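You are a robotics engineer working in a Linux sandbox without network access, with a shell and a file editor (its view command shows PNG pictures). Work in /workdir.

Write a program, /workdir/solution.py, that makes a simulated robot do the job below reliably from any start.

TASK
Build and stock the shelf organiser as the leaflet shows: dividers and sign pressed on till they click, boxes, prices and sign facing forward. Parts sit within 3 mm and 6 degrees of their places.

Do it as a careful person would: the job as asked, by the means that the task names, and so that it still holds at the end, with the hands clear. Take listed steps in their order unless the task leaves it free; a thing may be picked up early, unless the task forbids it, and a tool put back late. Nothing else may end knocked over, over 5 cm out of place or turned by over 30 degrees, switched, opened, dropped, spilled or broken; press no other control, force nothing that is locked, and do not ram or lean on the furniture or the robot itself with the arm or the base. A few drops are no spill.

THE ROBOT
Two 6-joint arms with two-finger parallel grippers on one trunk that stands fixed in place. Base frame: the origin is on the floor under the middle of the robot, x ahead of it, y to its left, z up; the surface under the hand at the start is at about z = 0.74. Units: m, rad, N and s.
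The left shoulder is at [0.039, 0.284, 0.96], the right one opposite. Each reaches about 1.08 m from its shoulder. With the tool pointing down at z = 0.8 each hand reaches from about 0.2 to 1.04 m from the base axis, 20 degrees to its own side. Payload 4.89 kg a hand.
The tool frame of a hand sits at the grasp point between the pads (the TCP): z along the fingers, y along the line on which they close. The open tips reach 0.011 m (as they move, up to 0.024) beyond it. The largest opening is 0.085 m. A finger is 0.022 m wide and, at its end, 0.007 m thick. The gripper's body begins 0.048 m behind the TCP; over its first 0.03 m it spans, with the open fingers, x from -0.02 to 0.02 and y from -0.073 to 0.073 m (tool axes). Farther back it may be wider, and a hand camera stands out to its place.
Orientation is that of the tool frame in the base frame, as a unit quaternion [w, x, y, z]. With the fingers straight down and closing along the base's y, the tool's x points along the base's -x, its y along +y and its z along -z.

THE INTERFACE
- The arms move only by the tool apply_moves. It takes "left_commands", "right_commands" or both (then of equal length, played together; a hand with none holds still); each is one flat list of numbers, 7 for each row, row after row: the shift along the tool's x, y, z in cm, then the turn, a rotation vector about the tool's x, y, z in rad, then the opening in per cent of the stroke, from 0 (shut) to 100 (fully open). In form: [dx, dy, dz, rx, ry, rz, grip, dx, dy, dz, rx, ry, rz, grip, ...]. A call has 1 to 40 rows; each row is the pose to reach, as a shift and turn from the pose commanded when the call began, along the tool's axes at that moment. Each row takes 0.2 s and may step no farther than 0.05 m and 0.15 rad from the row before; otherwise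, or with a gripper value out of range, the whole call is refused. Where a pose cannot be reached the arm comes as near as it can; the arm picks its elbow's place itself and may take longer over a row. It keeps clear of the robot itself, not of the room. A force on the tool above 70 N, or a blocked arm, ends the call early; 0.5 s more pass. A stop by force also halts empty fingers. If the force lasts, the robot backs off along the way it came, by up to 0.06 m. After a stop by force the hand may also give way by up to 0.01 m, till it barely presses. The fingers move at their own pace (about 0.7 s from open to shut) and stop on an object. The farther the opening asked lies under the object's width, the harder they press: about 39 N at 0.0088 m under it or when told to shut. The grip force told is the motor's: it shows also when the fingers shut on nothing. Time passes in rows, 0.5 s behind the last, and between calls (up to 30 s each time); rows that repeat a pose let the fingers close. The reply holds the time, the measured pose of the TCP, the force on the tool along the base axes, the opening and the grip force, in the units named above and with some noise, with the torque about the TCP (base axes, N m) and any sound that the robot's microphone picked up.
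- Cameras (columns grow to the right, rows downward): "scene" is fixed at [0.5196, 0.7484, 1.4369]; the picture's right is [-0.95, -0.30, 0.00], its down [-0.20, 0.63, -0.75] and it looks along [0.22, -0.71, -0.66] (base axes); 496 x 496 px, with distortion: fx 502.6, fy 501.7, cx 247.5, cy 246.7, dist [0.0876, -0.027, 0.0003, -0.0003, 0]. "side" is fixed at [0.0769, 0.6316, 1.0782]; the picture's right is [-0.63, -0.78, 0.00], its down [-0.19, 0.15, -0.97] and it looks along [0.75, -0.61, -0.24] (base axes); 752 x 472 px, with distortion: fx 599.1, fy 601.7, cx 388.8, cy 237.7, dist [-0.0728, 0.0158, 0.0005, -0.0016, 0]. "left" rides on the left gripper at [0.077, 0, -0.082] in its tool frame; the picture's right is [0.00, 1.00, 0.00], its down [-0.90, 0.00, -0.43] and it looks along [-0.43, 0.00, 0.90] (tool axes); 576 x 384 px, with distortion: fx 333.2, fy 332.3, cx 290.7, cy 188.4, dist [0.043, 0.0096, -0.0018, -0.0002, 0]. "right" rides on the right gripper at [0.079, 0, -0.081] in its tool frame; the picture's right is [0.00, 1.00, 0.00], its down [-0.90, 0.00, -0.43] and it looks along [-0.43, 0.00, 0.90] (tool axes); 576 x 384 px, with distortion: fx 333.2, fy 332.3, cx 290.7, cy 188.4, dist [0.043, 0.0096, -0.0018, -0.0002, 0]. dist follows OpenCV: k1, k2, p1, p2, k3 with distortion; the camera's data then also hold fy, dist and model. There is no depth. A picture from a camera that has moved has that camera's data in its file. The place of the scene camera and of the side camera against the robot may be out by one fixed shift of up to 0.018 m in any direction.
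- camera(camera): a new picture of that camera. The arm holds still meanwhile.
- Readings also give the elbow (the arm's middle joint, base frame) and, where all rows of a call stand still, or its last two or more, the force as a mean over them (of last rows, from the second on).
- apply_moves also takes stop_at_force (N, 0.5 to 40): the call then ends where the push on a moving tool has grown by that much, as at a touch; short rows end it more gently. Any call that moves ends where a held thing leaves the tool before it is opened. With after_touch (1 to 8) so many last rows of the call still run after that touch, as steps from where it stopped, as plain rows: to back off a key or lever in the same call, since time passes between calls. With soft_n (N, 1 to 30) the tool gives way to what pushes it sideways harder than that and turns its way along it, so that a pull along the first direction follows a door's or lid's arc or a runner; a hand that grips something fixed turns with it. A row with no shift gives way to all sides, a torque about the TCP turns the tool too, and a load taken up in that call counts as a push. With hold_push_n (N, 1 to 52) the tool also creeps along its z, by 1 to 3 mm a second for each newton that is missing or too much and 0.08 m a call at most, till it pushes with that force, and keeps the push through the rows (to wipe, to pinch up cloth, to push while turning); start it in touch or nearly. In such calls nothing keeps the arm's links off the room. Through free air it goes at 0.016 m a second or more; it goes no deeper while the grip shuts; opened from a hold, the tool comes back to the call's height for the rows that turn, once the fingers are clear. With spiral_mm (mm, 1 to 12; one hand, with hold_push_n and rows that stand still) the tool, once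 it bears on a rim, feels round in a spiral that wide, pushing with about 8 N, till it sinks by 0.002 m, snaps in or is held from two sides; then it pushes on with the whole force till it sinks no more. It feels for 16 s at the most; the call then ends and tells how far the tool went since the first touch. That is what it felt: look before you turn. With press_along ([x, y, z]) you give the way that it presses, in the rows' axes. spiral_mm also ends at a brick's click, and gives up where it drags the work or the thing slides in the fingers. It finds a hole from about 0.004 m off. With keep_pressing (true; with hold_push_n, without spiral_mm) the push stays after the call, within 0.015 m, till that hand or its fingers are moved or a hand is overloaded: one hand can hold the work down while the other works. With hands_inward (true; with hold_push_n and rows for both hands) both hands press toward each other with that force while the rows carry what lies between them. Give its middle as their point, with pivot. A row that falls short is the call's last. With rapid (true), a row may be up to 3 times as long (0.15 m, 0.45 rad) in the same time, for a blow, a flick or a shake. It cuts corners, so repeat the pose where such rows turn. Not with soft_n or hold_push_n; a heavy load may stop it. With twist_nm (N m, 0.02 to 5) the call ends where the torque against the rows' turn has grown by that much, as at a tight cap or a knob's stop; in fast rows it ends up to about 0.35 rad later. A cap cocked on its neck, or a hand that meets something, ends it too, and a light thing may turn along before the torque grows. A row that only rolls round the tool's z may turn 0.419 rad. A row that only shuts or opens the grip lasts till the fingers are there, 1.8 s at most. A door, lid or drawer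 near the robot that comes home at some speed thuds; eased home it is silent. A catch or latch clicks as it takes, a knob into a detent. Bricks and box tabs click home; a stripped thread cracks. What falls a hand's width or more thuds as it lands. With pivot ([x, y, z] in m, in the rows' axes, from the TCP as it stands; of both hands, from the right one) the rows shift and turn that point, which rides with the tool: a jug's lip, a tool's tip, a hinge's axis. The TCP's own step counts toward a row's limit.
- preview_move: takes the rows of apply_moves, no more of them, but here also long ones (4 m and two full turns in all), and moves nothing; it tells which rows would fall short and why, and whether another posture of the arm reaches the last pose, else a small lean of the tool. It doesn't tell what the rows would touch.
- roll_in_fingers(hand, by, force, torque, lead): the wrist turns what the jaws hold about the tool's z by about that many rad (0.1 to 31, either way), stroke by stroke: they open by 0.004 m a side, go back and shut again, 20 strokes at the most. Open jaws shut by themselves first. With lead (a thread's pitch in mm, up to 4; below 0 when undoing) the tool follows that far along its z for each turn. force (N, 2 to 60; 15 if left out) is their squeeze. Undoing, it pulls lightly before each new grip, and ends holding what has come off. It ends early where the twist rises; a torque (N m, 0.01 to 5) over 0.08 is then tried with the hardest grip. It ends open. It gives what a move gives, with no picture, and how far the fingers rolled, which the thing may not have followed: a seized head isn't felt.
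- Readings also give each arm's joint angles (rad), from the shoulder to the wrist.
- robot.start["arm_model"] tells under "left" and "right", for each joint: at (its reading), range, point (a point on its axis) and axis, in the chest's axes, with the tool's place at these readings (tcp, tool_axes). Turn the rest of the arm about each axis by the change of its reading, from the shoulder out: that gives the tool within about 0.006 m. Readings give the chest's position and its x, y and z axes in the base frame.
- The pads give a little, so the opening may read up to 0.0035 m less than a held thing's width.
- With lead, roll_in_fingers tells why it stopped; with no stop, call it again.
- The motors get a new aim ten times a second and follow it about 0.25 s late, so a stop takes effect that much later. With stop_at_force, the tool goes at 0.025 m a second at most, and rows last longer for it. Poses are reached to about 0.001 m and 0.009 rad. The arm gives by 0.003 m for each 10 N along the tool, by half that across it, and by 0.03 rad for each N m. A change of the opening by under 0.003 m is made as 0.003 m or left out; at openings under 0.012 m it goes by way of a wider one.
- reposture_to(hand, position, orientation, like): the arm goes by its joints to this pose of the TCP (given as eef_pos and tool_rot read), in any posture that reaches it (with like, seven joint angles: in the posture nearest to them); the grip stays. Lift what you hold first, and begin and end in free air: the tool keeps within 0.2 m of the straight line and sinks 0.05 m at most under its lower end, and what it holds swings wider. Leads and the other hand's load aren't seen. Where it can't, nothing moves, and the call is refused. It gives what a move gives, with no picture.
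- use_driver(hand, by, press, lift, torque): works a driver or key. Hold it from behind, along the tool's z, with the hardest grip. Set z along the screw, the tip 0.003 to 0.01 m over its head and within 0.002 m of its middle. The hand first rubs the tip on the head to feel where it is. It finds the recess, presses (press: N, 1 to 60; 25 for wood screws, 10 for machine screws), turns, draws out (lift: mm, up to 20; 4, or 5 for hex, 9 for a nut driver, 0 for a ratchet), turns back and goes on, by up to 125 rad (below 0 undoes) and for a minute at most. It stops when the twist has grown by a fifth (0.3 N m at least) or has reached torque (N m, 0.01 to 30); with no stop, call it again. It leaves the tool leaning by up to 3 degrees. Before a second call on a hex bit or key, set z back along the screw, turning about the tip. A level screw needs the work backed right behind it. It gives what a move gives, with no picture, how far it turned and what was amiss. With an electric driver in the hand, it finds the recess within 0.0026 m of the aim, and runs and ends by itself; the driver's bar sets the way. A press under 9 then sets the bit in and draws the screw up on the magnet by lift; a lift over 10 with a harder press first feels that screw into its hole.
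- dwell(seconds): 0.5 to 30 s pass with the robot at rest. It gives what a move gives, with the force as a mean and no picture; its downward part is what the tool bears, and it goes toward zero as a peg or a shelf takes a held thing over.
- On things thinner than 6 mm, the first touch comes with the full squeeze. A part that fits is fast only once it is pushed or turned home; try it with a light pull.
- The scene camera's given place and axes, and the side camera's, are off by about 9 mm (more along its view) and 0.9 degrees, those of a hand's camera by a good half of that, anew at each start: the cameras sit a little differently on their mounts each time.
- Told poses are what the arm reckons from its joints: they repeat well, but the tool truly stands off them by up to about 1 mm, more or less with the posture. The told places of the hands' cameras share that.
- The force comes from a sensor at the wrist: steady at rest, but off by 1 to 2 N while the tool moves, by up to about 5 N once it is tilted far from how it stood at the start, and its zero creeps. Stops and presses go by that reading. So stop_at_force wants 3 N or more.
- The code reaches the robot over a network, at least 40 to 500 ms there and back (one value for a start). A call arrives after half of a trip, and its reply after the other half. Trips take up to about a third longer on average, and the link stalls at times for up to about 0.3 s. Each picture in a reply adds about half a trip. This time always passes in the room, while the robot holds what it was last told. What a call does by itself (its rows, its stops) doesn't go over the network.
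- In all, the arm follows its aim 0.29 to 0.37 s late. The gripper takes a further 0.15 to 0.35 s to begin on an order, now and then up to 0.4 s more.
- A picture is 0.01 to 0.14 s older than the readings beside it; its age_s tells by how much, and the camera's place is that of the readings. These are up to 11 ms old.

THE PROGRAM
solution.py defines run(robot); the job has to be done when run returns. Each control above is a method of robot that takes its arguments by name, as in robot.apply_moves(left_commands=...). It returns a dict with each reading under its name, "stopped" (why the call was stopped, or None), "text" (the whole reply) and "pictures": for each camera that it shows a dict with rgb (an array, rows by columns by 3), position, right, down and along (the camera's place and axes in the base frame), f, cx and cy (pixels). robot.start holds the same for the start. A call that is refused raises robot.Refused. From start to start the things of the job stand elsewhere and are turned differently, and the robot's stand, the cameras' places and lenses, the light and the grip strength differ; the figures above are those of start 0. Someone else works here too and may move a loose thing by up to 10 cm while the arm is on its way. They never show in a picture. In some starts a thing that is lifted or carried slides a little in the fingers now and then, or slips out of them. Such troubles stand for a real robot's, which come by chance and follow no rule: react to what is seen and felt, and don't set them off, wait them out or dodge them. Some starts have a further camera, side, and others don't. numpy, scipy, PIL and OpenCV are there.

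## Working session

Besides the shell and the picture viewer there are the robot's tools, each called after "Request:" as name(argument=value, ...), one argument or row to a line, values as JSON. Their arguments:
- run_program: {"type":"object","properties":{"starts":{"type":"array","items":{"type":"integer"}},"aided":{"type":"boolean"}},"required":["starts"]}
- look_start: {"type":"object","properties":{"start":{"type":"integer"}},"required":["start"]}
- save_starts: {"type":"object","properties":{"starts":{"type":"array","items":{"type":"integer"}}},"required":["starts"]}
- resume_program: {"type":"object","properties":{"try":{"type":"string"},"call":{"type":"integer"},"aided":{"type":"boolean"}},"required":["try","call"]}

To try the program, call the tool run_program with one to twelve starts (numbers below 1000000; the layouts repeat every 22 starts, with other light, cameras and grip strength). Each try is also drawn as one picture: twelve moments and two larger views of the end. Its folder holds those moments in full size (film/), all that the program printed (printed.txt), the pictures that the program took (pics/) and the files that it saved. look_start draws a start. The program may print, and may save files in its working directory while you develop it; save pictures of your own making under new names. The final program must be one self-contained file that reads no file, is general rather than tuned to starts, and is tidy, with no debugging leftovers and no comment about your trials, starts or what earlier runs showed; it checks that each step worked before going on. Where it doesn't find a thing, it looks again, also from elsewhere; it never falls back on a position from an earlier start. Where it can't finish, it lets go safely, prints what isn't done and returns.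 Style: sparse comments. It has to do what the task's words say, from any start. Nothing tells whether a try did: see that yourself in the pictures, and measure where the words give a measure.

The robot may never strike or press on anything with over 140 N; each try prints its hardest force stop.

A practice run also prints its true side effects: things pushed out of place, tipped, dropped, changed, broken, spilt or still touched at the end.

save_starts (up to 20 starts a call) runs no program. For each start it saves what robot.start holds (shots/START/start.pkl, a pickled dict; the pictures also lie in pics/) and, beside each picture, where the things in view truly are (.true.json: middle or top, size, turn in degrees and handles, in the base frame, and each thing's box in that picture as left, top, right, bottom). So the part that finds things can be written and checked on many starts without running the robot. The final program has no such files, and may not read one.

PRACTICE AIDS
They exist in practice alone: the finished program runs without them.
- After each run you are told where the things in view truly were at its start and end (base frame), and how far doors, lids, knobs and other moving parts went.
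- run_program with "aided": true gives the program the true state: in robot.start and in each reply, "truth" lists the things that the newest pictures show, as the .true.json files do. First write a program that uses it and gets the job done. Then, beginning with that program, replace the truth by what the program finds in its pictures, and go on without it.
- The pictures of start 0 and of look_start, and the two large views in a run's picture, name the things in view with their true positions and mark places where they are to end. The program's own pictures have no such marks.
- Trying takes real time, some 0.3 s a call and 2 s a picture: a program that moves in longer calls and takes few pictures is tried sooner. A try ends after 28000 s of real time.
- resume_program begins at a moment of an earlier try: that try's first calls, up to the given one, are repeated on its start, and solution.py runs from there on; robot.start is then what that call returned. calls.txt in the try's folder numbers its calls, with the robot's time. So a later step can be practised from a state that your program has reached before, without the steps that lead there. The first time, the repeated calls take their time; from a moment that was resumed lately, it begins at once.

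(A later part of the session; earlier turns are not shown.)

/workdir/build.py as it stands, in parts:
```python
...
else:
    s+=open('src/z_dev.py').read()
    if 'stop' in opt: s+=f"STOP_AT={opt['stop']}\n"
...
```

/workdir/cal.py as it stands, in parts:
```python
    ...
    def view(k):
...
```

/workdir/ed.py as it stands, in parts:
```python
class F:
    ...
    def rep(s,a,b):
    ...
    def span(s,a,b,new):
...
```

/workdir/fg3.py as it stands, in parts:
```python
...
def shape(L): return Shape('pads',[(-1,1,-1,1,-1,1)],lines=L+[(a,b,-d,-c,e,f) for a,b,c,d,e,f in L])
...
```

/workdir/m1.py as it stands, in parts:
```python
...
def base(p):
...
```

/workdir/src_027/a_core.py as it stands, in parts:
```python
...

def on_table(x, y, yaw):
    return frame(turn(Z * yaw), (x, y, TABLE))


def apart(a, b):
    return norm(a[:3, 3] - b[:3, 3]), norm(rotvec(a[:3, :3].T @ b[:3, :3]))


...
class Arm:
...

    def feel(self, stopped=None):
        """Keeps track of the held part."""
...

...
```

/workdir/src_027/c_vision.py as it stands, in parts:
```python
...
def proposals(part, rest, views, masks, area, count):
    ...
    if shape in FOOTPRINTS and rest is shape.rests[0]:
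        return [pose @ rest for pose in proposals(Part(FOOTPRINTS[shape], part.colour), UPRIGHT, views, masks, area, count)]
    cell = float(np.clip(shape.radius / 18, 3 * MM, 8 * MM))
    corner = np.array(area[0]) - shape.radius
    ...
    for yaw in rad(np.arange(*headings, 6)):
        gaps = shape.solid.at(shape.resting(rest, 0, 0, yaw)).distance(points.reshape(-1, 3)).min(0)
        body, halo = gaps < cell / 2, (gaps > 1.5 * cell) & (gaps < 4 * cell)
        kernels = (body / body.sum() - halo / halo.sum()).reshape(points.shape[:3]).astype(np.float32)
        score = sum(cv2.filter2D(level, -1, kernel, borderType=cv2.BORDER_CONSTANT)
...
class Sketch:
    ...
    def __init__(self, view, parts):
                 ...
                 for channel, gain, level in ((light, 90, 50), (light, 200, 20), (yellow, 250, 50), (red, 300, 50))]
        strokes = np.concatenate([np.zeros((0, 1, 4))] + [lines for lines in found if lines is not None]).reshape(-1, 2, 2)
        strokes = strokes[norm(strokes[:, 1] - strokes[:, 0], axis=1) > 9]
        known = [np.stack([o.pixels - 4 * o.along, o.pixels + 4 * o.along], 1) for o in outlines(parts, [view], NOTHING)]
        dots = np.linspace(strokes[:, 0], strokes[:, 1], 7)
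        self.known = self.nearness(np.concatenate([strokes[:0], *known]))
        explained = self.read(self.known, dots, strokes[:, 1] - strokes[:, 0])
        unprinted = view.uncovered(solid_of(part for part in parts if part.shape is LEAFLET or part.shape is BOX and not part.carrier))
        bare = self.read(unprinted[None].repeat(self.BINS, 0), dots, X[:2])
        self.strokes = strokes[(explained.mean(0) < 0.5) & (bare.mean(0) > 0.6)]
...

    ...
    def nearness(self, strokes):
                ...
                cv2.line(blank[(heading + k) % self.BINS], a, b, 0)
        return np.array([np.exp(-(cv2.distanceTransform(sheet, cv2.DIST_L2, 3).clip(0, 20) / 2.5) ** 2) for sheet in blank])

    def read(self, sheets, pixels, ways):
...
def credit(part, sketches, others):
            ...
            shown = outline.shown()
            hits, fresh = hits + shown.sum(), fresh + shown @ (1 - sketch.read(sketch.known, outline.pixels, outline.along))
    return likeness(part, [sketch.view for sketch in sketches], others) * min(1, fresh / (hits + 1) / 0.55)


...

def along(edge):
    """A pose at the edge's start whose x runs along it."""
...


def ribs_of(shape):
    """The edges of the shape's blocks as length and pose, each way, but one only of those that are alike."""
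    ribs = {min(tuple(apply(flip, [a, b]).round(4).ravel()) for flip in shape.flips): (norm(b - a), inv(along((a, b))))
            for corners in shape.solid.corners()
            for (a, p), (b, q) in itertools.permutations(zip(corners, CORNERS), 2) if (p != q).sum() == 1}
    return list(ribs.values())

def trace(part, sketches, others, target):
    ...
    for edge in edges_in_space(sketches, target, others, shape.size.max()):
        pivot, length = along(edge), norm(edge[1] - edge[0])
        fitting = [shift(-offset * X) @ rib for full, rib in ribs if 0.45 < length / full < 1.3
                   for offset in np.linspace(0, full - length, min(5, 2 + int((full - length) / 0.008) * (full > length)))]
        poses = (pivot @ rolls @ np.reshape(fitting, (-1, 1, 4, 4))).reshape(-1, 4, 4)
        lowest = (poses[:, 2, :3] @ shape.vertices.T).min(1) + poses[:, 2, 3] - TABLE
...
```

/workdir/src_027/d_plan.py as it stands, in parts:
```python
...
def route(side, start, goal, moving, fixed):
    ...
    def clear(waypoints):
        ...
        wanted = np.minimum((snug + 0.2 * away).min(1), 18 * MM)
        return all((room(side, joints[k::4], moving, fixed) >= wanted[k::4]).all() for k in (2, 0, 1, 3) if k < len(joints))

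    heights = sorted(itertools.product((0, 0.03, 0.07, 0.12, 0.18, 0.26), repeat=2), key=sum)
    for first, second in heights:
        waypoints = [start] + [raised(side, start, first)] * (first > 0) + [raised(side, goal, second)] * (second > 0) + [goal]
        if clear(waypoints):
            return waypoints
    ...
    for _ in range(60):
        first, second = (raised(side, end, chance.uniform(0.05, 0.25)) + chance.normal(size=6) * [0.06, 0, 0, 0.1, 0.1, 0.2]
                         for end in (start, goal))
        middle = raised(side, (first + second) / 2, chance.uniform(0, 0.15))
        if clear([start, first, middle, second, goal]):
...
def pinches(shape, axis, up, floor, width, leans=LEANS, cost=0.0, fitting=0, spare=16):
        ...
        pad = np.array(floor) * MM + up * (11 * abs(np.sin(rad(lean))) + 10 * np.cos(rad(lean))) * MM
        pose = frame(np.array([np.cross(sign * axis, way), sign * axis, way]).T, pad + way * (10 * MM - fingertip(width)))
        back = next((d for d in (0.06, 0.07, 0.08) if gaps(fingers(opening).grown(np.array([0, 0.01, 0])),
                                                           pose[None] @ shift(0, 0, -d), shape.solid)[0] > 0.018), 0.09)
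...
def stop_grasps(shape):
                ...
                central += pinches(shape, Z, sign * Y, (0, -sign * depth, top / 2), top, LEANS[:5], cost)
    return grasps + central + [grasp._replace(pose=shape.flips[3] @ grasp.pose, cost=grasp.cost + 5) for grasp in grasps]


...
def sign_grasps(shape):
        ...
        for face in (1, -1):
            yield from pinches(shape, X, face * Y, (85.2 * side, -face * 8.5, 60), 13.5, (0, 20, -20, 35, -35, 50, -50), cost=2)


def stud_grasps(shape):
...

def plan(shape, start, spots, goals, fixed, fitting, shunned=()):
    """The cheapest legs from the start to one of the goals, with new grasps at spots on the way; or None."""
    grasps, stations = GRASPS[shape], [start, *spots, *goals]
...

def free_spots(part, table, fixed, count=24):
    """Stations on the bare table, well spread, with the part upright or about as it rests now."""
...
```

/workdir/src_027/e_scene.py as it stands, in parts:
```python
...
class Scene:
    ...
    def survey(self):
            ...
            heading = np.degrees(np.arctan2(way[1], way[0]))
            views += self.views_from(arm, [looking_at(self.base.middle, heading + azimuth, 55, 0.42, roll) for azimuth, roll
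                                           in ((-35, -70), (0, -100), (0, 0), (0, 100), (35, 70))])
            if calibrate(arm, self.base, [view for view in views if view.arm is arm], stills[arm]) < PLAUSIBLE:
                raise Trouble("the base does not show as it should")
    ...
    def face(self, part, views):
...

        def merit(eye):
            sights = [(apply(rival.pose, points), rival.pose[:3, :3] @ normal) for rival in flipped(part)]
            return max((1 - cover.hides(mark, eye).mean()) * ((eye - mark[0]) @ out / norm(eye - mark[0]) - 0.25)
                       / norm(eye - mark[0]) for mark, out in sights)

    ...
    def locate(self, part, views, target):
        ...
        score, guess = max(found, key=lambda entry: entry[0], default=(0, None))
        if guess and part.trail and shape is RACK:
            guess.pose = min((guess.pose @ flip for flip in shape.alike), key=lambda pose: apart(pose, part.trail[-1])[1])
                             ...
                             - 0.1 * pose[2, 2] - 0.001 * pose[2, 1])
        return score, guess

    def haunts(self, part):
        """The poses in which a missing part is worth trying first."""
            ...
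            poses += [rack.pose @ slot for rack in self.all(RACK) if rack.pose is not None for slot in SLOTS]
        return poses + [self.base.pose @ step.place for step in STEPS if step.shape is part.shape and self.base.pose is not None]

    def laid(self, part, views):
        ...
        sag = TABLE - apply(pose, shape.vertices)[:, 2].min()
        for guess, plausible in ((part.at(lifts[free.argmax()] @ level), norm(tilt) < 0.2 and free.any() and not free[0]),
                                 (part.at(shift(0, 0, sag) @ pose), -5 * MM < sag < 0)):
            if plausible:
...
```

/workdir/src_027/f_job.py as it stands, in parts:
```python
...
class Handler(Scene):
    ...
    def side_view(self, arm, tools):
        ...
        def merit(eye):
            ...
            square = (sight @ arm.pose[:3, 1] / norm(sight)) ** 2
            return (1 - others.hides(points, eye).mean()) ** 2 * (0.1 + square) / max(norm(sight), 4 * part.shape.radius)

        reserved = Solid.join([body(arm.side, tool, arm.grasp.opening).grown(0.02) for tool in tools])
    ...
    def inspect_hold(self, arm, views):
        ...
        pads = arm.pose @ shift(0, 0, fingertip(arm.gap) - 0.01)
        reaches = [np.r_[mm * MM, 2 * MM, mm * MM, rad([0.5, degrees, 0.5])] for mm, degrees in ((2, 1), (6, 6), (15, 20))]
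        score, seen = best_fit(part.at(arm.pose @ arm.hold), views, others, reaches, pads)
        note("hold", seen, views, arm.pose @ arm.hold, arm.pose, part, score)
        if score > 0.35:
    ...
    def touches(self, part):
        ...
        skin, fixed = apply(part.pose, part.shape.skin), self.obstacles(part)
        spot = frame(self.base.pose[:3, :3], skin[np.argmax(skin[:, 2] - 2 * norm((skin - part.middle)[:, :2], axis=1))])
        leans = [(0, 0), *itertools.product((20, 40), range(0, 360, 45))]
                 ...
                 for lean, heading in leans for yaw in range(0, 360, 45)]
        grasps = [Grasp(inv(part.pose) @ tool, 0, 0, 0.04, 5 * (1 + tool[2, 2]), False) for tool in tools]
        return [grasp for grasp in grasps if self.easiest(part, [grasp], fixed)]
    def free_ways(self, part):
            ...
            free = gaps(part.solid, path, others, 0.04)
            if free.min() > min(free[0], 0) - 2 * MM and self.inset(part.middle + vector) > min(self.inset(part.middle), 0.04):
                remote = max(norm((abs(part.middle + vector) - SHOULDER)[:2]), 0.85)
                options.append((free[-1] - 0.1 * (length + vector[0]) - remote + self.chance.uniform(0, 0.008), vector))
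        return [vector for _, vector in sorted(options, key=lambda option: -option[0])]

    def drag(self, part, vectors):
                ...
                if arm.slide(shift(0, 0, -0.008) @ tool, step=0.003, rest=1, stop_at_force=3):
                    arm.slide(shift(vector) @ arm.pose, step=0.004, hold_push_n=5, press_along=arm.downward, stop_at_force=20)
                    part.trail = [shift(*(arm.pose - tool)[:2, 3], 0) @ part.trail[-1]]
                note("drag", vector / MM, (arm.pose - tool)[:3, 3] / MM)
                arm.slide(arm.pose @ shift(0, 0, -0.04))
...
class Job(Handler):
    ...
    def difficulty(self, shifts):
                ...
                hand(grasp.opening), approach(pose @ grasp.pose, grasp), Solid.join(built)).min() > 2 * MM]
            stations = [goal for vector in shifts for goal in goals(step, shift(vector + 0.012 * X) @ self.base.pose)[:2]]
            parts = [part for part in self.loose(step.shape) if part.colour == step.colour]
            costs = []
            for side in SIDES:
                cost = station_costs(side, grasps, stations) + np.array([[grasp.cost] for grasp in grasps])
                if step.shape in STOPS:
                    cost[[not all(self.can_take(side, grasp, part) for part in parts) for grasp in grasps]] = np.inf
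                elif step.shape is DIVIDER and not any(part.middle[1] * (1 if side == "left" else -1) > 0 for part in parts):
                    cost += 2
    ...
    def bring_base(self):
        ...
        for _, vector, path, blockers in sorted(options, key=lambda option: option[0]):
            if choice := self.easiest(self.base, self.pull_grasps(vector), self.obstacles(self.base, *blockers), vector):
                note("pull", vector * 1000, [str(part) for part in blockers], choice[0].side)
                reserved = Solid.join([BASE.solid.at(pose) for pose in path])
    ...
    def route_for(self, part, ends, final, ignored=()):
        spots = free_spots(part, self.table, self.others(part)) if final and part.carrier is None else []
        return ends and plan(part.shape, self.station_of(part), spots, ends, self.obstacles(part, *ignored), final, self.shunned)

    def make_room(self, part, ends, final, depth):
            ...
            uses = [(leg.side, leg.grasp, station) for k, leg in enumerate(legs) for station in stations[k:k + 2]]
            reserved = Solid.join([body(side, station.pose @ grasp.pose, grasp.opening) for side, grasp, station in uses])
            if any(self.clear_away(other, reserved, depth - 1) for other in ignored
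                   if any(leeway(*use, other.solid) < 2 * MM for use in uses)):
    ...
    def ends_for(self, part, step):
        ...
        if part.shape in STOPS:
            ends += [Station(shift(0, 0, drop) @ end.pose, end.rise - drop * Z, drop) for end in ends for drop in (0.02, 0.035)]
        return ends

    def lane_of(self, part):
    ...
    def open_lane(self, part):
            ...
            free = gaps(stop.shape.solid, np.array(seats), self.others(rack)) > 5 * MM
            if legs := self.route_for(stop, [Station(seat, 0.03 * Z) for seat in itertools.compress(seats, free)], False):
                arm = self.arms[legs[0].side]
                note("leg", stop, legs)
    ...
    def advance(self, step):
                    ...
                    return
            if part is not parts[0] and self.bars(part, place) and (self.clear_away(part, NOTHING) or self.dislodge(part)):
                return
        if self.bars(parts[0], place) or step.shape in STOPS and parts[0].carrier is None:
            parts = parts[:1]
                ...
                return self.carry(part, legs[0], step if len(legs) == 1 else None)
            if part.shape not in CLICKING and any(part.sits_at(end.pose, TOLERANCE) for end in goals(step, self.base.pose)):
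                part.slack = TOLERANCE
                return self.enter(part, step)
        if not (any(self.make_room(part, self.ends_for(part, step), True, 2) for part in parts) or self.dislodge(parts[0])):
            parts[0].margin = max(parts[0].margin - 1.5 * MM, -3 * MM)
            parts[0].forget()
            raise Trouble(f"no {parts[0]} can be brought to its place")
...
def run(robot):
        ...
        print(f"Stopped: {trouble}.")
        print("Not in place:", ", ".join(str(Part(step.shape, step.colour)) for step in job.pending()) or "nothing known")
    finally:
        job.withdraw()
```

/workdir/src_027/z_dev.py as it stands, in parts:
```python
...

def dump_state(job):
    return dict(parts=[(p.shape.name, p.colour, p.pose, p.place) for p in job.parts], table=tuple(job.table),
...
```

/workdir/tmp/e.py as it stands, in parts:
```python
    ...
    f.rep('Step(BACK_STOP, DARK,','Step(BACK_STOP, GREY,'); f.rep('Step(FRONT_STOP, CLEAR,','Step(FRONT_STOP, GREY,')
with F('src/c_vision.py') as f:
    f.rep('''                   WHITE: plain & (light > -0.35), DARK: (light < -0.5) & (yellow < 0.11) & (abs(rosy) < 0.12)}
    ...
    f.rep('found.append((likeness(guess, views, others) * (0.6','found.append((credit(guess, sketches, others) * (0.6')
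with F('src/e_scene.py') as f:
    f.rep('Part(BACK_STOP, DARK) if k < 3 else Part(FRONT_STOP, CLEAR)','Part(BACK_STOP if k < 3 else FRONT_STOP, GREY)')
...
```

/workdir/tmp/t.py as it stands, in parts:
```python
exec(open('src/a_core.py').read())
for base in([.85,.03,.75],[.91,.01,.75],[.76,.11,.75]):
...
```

```bash
cd /workdir && cat > e_.py <<'EOF'
from ed import *
with F('src/c_vision.py') as f:
    f.rep("""        return [pose @ rest for pose in proposals(Part(FOOTPRINTS[shape], part.colour), UPRIGHT, views, masks, area, count)]
""","""        foot = Part(FOOTPRINTS[shape], part.colour)
        return [pose @ rest for pose in proposals(foot, UPRIGHT, views, masks, area, count)]
""")
    f.rep("""        gaps = shape.solid.at(shape.resting(rest, 0, 0, yaw)).distance(points.reshape(-1, 3)).min(0)
        body, halo = gaps < cell / 2, (gaps > 1.5 * cell) & (gaps < 4 * cell)
        kernels = (body / body.sum() - halo / halo.sum())""","""        away = shape.solid.at(shape.resting(rest, 0, 0, yaw)).distance(points.reshape(-1, 3)).min(0)
        core, halo = away < cell / 2, (away > 1.5 * cell) & (away < 4 * cell)
        kernels = (core / core.sum() - halo / halo.sum())""")
    f.rep("""        strokes = np.concatenate([np.zeros((0, 1, 4))] + [lines for lines in found if lines is not None]).reshape(-1, 2, 2)
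""","""        strokes = np.concatenate([np.zeros((0, 1, 4)), *(lines for lines in found if lines is not None)])
        strokes = strokes.reshape(-1, 2, 2)
""")
    f.rep("""        known = [np.stack([o.pixels - 4 * o.along, o.pixels + 4 * o.along], 1) for o in outlines(parts, [view], NOTHING)]
""","""        known = [np.stack([outline.pixels - 4 * outline.along, outline.pixels + 4 * outline.along], 1)
                 for outline in outlines(parts, [view], NOTHING)]
""")
    f.rep("""        unprinted = view.uncovered(solid_of(part for part in parts if part.shape is LEAFLET or part.shape is BOX and not part.carrier))
        bare = self.read(unprinted[None]""","""        printed = solid_of(part for part in parts if part.shape is LEAFLET or part.shape is BOX and not part.carrier)
        bare = self.read(view.uncovered(printed)[None]""")
    f.rep("""        return np.array([np.exp(-(cv2.distanceTransform(sheet, cv2.DIST_L2, 3).clip(0, 20) / 2.5) ** 2) for sheet in blank])
""","""        distances = np.array([cv2.distanceTransform(sheet, cv2.DIST_L2, 3) for sheet in blank])
        return np.exp(-(distances.clip(0, 20) / 2.5) ** 2)
""")
    f.rep("""            hits, fresh = hits + shown.sum(), fresh + shown @ (1 - sketch.read(sketch.known, outline.pixels, outline.along))
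""","""            hits += shown.sum()
            fresh += shown @ (1 - sketch.read(sketch.known, outline.pixels, outline.along))
""")
    f.rep("""        fitting = [shift(-offset * X) @ rib for full, rib in ribs if 0.45 < length / full < 1.3
                   for offset in np.linspace(0, full - length, min(5, 2 + int((full - length) / 0.008) * (full > length)))]
""","""        spares = [(full - length, rib) for full, rib in ribs if 0.45 < length / full < 1.3]
        fitting = [shift(-offset * X) @ rib for spare, rib in spares
                   for offset in np.linspace(0, spare, np.clip(2 + int(spare / 0.008), 2, 5))]
""")
    f.rep("def along(edge):","def edge_frame(edge):")
    f.rep("""    ribs = {min(tuple(apply(flip, [a, b]).round(4).ravel()) for flip in shape.flips): (norm(b - a), inv(along((a, b))))
""","""    ribs = {min(tuple(apply(flip, [a, b]).round(4).ravel()) for flip in shape.flips):
            (norm(b - a), inv(edge_frame((a, b))))
""")
    f.rep("pivot, length = along(edge),","pivot, length = edge_frame(edge),")
with F('src/d_plan.py') as f:
    f.rep("""        return all((room(side, joints[k::4], moving, fixed) >= wanted[k::4]).all() for k in (2, 0, 1, 3) if k < len(joints))
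""","""        return all((room(side, joints[k::4], moving, fixed) >= wanted[k::4]).all()
                   for k in (2, 0, 1, 3) if k < len(joints))
""")
    f.rep("""        waypoints = [start] + [raised(side, start, first)] * (first > 0) + [raised(side, goal, second)] * (second > 0) + [goal]
""","""        lifted = [raised(side, end, height) for end, height in ((start, first), (goal, second)) if height]
        waypoints = [start, *lifted, goal]
""")
    f.rep("""        first, second = (raised(side, end, chance.uniform(0.05, 0.25)) + chance.normal(size=6) * [0.06, 0, 0, 0.1, 0.1, 0.2]
                         for end in (start, goal))
""","""        first, second = (raised(side, end, chance.uniform(0.05, 0.25))
                         + chance.normal(size=6) * [0.06, 0, 0, 0.1, 0.1, 0.2] for end in (start, goal))
""")
    f.rep("""        pose = frame(np.array([np.cross(sign * axis, way), sign * axis, way]).T, pad + way * (10 * MM - fingertip(width)))
""","""        axes = np.array([np.cross(sign * axis, way), sign * axis, way]).T
        pose = frame(axes, pad + way * (10 * MM - fingertip(width)))
""")
    f.rep("""    return grasps + central + [grasp._replace(pose=shape.flips[3] @ grasp.pose, cost=grasp.cost + 5) for grasp in grasps]
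""","""    inverted = [grasp._replace(pose=shape.flips[3] @ grasp.pose, cost=grasp.cost + 5) for grasp in grasps]
    return grasps + central + inverted
""")
    f.rep("""            yield from pinches(shape, X, face * Y, (85.2 * side, -face * 8.5, 60), 13.5, (0, 20, -20, 35, -35, 50, -50), cost=2)
""","""            yield from pinches(shape, X, face * Y, (85.2 * side, -face * 8.5, 60), 13.5,
                               (0, 20, -20, 35, -35, 50, -50), cost=2)
""")
with F('src/e_scene.py') as f:
    f.rep("""            views += self.views_from(arm, [looking_at(self.base.middle, heading + azimuth, 55, 0.42, roll) for azimuth, roll
                                           in ((-35, -70), (0, -100), (0, 0), (0, 100), (35, 70))])
""","""            views += self.views_from(arm, [looking_at(self.base.middle, heading + azimuth, 55, 0.42, roll)
                                           for azimuth, roll in ((-35, -70), (0, -100), (0, 0), (0, 100), (35, 70))])
""")
    f.span("""        if guess and part.trail and shape is RACK:""","""        return score, guess

    def haunts""","""        alike = [guess.pose @ flip for flip in shape.alike] if guess else []
        if guess and part.trail and shape is RACK:
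            guess.pose = min(alike, key=lambda pose: apart(pose, part.trail[-1])[1])
        elif guess and part.taken_at is not None and shape in STOPS and guess.pose[2, 2] < 0.7:
            guess.pose = min(alike, key=lambda pose: norm(pose[:3, 3] - part.taken_at) - pose[2, 1:3] @ (0.001, 0.1))
""")
    f.rep("""        return poses + [self.base.pose @ step.place for step in STEPS if step.shape is part.shape and self.base.pose is not None]
""","""        if self.base.pose is not None:
            poses += [self.base.pose @ step.place for step in STEPS if step.shape is part.shape]
        return poses
""")
    f.rep("""        for guess, plausible in ((part.at(lifts[free.argmax()] @ level), norm(tilt) < 0.2 and free.any() and not free[0]),
""","""        borne = norm(tilt) < 0.2 and free.any() and not free[0]
        for guess, plausible in ((part.at(lifts[free.argmax()] @ level), borne),
""")
with F('src/f_job.py') as f:
    f.rep("""            return (1 - others.hides(points, eye).mean()) ** 2 * (0.1 + square) / max(norm(sight), 4 * part.shape.radius)
""","""            distance = max(norm(sight), 4 * part.shape.radius)
            return (1 - others.hides(points, eye).mean()) ** 2 * (0.1 + square) / distance
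""")
    f.rep("""        reaches = [np.r_[mm * MM, 2 * MM, mm * MM, rad([0.5, degrees, 0.5])] for mm, degrees in ((2, 1), (6, 6), (15, 20))]
""","""        reaches = [np.r_[mm * MM, 2 * MM, mm * MM, rad([0.5, degrees, 0.5])]
                   for mm, degrees in ((2, 1), (6, 6), (15, 20))]
""")
    f.rep("""
        def merit(eye):
            return (1 - others.hides(apply(part.pose, part.shape.edges[::7]), eye).mean()) ** 2 / norm(eye - part.middle)
""","""        points = apply(part.pose, part.shape.edges[::7])

        def merit(eye):
            return (1 - others.hides(points, eye).mean()) ** 2 / norm(eye - part.middle)
""")
    f.span("""        spot = frame(self.base.pose[:3, :3], skin[""","""        grasps = [Grasp(inv(part.pose)""","""        top = skin[np.argmax(skin[:, 2] - 2 * norm((skin - part.middle)[:, :2], axis=1))]
        leans = [(0, 0), *itertools.product((20, 40), range(0, 360, 45))]
        tools = [frame(self.base.pose[:3, :3], top) @ spin(spin(Z, heading)[:3, 0], lean) @ spin(Z, yaw)
                 @ DOWN @ shift(0, 0, -fingertip(0) - lean * MM / 5)
                 for lean, heading in leans for yaw in range(0, 360, 45)]
""")
    f.span("""            if free.min() > min(free[0], 0) - 2 * MM and self.inset""","""        return [vector for _, vector in sorted(options""","""            end = part.middle + vector
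            if free.min() > min(free[0], 0) - 2 * MM and self.inset(end) > min(self.inset(part.middle), 0.04):
                remote = max(norm((abs(end) - SHOULDER)[:2]), 0.85)
                options.append((free[-1] - 0.1 * (length + vector[0]) - remote + self.chance.uniform(0, 0.008), vector))
""")
    f.rep("""                    arm.slide(shift(vector) @ arm.pose, step=0.004, hold_push_n=5, press_along=arm.downward, stop_at_force=20)
""","""                    arm.slide(shift(vector) @ arm.pose, step=0.004, hold_push_n=5, press_along=arm.downward,
                              stop_at_force=20)
""")
    f.rep("""            stations = [goal for vector in shifts for goal in goals(step, shift(vector + 0.012 * X) @ self.base.pose)[:2]]
""","""            stations = [goal for vector in shifts
                        for goal in goals(step, shift(vector + 0.012 * X) @ self.base.pose)[:2]]
""")
    f.rep("""            for side in SIDES:
                cost = station_costs""","""            for side, sign in zip(SIDES, (1, -1)):
                cost = station_costs""")
    f.rep("""not any(part.middle[1] * (1 if side == "left" else -1) > 0 for part in parts):""","""not any(sign * part.middle[1] > 0 for part in parts):""")
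    f.rep("""            if choice := self.easiest(self.base, self.pull_grasps(vector), self.obstacles(self.base, *blockers), vector):
""","""            obstacles = self.obstacles(self.base, *blockers)
            if choice := self.easiest(self.base, self.pull_grasps(vector), obstacles, vector):
""")
    f.rep("""        return ends and plan(part.shape, self.station_of(part), spots, ends, self.obstacles(part, *ignored), final, self.shunned)
""","""        fixed = self.obstacles(part, *ignored)
        return ends and plan(part.shape, self.station_of(part), spots, ends, fixed, final, self.shunned)
""")
    f.rep("""            reserved = Solid.join([body(side, station.pose @ grasp.pose, grasp.opening) for side, grasp, station in uses])
""","""            reserved = Solid.join(body(side, station.pose @ grasp.pose, grasp.opening) for side, grasp, station in uses)
""")
    f.rep("""            ends += [Station(shift(0, 0, drop) @ end.pose, end.rise - drop * Z, drop) for end in ends for drop in (0.02, 0.035)]
""","""            ends += [Station(shift(0, 0, drop) @ end.pose, end.rise - drop * Z, drop)
                     for end in ends for drop in (0.02, 0.035)]
""")
    f.rep("""            if legs := self.route_for(stop, [Station(seat, 0.03 * Z) for seat in itertools.compress(seats, free)], False):
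""","""            ends = [Station(seat, 0.03 * Z) for seat in itertools.compress(seats, free)]
            if legs := self.route_for(stop, ends, False):
""")
    f.rep("""            if part is not parts[0] and self.bars(part, place) and (self.clear_away(part, NOTHING) or self.dislodge(part)):
                return
""","""            if part is not parts[0] and self.bars(part, place):
                if self.clear_away(part, NOTHING) or self.dislodge(part):
                    return
""")
    f.rep("""            if part.shape not in CLICKING and any(part.sits_at(end.pose, TOLERANCE) for end in goals(step, self.base.pose)):
""","""            seated = any(part.sits_at(end.pose, TOLERANCE) for end in goals(step, self.base.pose))
            if seated and part.shape not in CLICKING:
""")
    f.rep("""        if not (any(self.make_room(part, self.ends_for(part, step), True, 2) for part in parts) or self.dislodge(parts[0])):
""","""        if not (any(self.make_room(part, self.ends_for(part, step), True, 2) for part in parts)
                or self.dislodge(parts[0])):
""")
    f.rep("""        print("Not in place:", ", ".join(str(Part(step.shape, step.colour)) for step in job.pending()) or "nothing known")
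""","""        missing = [str(Part(step.shape, step.colour)) for step in job.pending()]
        print("Not in place:", ", ".join(missing) or "nothing known")
""")
EOF
python3 e_.py && python3 build.py final && awk 'length>120' solution.py | wc -l && cat > unused.py <<'EOF'
import ast,re,collections
s=open('solution.py').read(); t=ast.parse(s)
words=collections.Counter(re.findall(r'[A-Za-z_]\w*',s))
defs=set()
for n in ast.walk(t):
    if isinstance(n,(ast.FunctionDef,ast.ClassDef)): defs.add(n.name)
    if isinstance(n,ast.Name) and isinstance(n.ctx,ast.Store): defs.add(n.id)
    if isinstance(n,ast.Attribute) and isinstance(n.ctx,ast.Store): defs.add(n.attr)
    if isinstance(n,ast.alias): defs.add(n.name)
print('once:',[d for d in defs if words[d]<2])
for fn in ast.walk(t):
    if isinstance(fn,ast.FunctionDef):
        st={n.id for n in ast.walk(fn) if isinstance(n,ast.Name) and isinstance(n.ctx,ast.Store)}|{a.arg for a in fn.args.args}
        ld={n.id for n in ast.walk(fn) if isinstance(n,ast.Name) and isinstance(n.ctx,ast.Load)}
        u=st-ld-{'_','self'}
        if u: print(fn.name,u)
top={n.name for n in t.body if isinstance(n,(ast.FunctionDef,ast.ClassDef))}
for fn in ast.walk(t):
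    if isinstance(fn,ast.FunctionDef):
        st={n.id for n in ast.walk(fn) if isinstance(n,ast.Name) and isinstance(n.ctx,ast.Store)}|{a.arg for a in fn.args.args}
        if st&top: print('shadow',fn.name,st&top)
attrs_st={n.attr for n in ast.walk(t) if isinstance(n,ast.Attribute) and isinstance(n.ctx,ast.Store)}
attrs_ld={n.attr for n in ast.walk(t) if isinstance(n,ast.Attribute) and isinstance(n.ctx,ast.Load)}
print('attrs never read',attrs_st-attrs_ld)
EOF
python3 unused.py; grep -n "along(" *.py | grep -v solution | head
```

```text
0
once: ['numpy', 'on_table', '__len__', '__str__']
evidence {'level'}
shadow plan {'goals'}
attrs never read set()
e_.py:37:    f.rep("def along(edge):","def edge_frame(edge):")
e_.py:38:    f.rep("""    ribs = {min(tuple(apply(flip, [a, b]).round(4).ravel()) for flip in shape.flips): (norm(b - a), inv(along((a, b))))
e_.py:42:    f.rep("pivot, length = along(edge),","pivot, length = edge_frame(edge),")
```

```bash
cd /workdir && cat > e_.py <<'EOF'
from ed import *
with F('src/a_core.py') as f:
    f.span("def on_table(","def apart(","")
    f.rep("def feel(self, stopped=None):","def feel(self, stopped):")
with F('src/d_plan.py') as f:
    i=f.t.index("def plan("); j=f.t.index("def free_spots")
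    f.t=f.t[:i]+f.t[i:j].replace("one of the goals","one of the ENDS").replace("goals","ends").replace("ENDS","ends")+f.t[j:]
with F('src/z_dev.py') as f:
    f.rep("def dump_state(job):","def on_table(x, y, yaw):\n    return frame(turn(Z * yaw), (x, y, TABLE))\n\ndef dump_state(job):")
EOF
python3 e_.py && python3 build.py final && python3 unused.py && python3 build.py && cat t6.py | head -40; cat st.py | head -30
```

```text
once: ['__str__', 'numpy', '__len__']
evidence {'level'}
attrs never read set()
"""kinematic dry run of the planning on surveyed layouts"""
from dv import *
import dv,os,traceback
G=vars(dv)
LOG=[]
def nt(tag,*a):
    if tag=='leg': LOG.append(a[0].shape.name[:2]+':'+a[1][0].side[0]+f"{np.degrees(np.arccos(min(1,-(a[1][0].station.pose@a[1][0].grasp.pose)[2,2]))):.0f}")
    if tag=='pull': LOG.append(f'PULL{a[0].round()[:2]}{a[1]}')
    if tag=='difficulty': LOG.append(f'D{a[0].max():.1f}/{a[0].sum():.0f}')
G['note']=nt
G['print']=lambda m:LOG.append('!'+m[4:30])
def play(self,poses,rest=0,**o):
    self.pose=poses[-1]; self.gap=self.opening if self.opening>0 else getattr(self,'want',0); self.rows=getattr(self,'rows',0)+len(poses)+rest+3.5
    if self.held: self.held.pose=self.pose@self.hold
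    if 'hold_push_n' in o: self.heard='snap'
    if 'stop_at_force' in o and self.held: return None
Arm.play=play
def read(self,r): self.pose=mirrored(self.side,PARKED); self.gap=.085
Arm.read=read
_c=Handler.close_on
def close_on(self,arm,part,grasp):
    arm.want=grasp.width; _c(self,arm,part,grasp._replace(width=grasp.width+(.004 if part.shape is BOX else 0)) if 0 else grasp)
Handler.close_on=close_on
_g=Arm.grip
def grip(self,o):
    _g(self,o)
    if hasattr(self,'want') and 1e-6<o<self.want: self.gap=self.want
Arm.grip=grip
Scene.snap=lambda self,arm:types.SimpleNamespace(camera=arm.pose@CAMERA,arm=arm,told=np.eye(4))
Handler.confirm=lambda *a:True
Handler.inspect_hold=lambda *a:1
Scene.anchor=lambda self,c,*a:c.pose
Handler.check=lambda *a:True
def _find(self,p): LOG.append('find'); self.put(p,p.trail[-1])
Scene.find=_find
_sv=Handler.side_view
def sv(self,arm,tools):
    v=_sv(self,arm,tools)
    if v is None: LOG.append('(nosv)')
    else:
"""st.py glob: stats of logs"""
import sys,glob,re,numpy as np,collections
P=lambda s:np.array(s.strip('[]').split(),float)
D=collections.defaultdict(list); one=collections.Counter(); tot=collections.Counter(); low=collections.defaultdict(list)
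for d in sorted(glob.glob(f'runs/{sys.argv[1]}')):
    step=-1; kind=''
    for l in open(d+'/log.txt'):
        if l.startswith('==='): step=int(l.split()[2]); kind='div' if step<4 else 'back' if step<7 else 'front' if step<10 else 'clip' if step<13 else 'box' if step<19 else 'sign'; continue
        m=re.search(r'done .*?(\[.*?\])(\[.*?\]) ([\d.]+) (.*?) TRUE (\[.*?\])',l)
        if m: D[m[4].split()[-1] if 'stop' not in m[4] else m[4]].append(np.r_[P(m[1]),P(m[5])])
        if '] hold' in l: last=len(re.findall(r' v\d+',l))
        if '] lower' in l: tot[kind]+=1; one[kind]+=last==1; low[kind].append(P(l[l.rindex('['):].strip()))
for k,v in D.items():
    v=np.array(v); e=v[:,:3]-v[:,3:]; print(k,len(v),'true mean',v[:,3:].mean(0).round(2),'sd',v[:,3:].std(0).round(2),'seen-true mean',e.mean(0).round(2),'sd',e.std(0).round(2))
for k in tot: print(k,'lowers',tot[k],'one view',one[k],'missed',sum(x[2]>4.5 for x in low[k]),'sd',np.std(low[k],0)[:2].round(2))
```

```bash
cd /workdir && export OMP_NUM_THREADS=1 && sed -n 40,70p t6.py; (time timeout 500 python3 t6.py 3 5) 2>&1 | tail -12 | cut -c1-400
```

```text
    else:
        s=v.camera[:3,3]-arm.held.middle; c=abs(s@arm.pose[:3,1])/norm(s)
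        if c<.4: LOG.append(f'(sv{c:.1f})')
    return v
Handler.side_view=sv
def job_for(s):
    job=Job(types.SimpleNamespace(start=None,Refused=KeyError))
    if os.path.exists(f'tmp/survey{s}.pkl'):
        st=pickle.load(open(f'tmp/survey{s}.pkl','rb')); job.parts=[Part(SH[n],GREY if 'stop' in n else c,p) for n,c,p,_ in st['parts']]; job.table=Solid(*st['table'])
    else:
        cal,P,tb=pickle.load(open(f'tmp/parts{s}.pkl','rb')); job.parts=[Part(SH[n],c,p) for n,c,p in P]; job.table=Solid(*tb)
        if s==10: job.parts.pop(1)
        rack=job.all(RACK)[0]; k=1 if rack.pose[1,0]<0 else -1
        for sl in SLOTS: job.parts.append(Part(BACK_STOP,GREY,rack.pose@sl) if sl[0,3]*k>0 else Part(FRONT_STOP,CLEAR,rack.pose@sl))
    rack=job.all(RACK)[0]
    for p in job.all(*STOPS): p.carrier,p.place=rack,inv(rack.pose)@p.pose
    job.base=job.parts[0]; return job
if __name__=='__main__':
  for s in eval(sys.argv[1]):
    job=job_for(s); LOG.clear(); t0=time.time()
    try: job.work(); job.withdraw()
    except Exception: LOG.insert(0,'FAIL '+traceback.format_exc()[-400:])
    __builtins__.print(s,f'cpu {time.time()-t0:.0f} sim {sum(a.rows for a in job.arms.values())*.2:.0f}',' '.join(LOG)[:600])
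Traceback (most recent call last):
  File "/workdir/t6.py", line 58, in <module>
    for s in eval(sys.argv[1]):
             ~~~~^^^^^^^^^^^^^
TypeError: 'int' object is not iterable

real	0m0.842s
user	0m0.760s
sys	0m0.040s
```

```bash
cd /workdir && export OMP_NUM_THREADS=1 && (time timeout 500 python3 t6.py '[3,5]') 2>&1 | tail -12 | cut -c1-400; python3 build.py; cp -r src src_028
```

```text
3 cpu 21 sim 1128 D2.1/5 di:l60 di:l60 di:l0 di:l60 di:l0 di:l0 di:l15 di:l60 di:l0 ba:l0 ba:l15 ba:l30 fr:l0 fr:l0 fr:l0 pr:r15 pr:r30 pr:l0 pr:r0 bo:l15 bo:r30 bo:r15 bo:l0 bo:r15 bo:r0 si:r40 si:l30
5 cpu 23 sim 1154 D30.0/33 PULL[-40.  -0.][] find D0.8/2 di:l15 di:l0 di:l60 di:l0 di:l60 di:l0 di:l15 di:l60 di:l0 ba:l15 ba:l0 ba:l0 fr:l0 fr:l0 fr:l0 pr:l0 pr:l15 pr:r15 bo:r15 bo:l15 bo:l45 bo:r0 bo:r0 bo:l15 si:r30 bo:r30 bo:l0 bo:r15 si:r15

real	0m45.262s
user	0m44.724s
sys	0m0.504s
```

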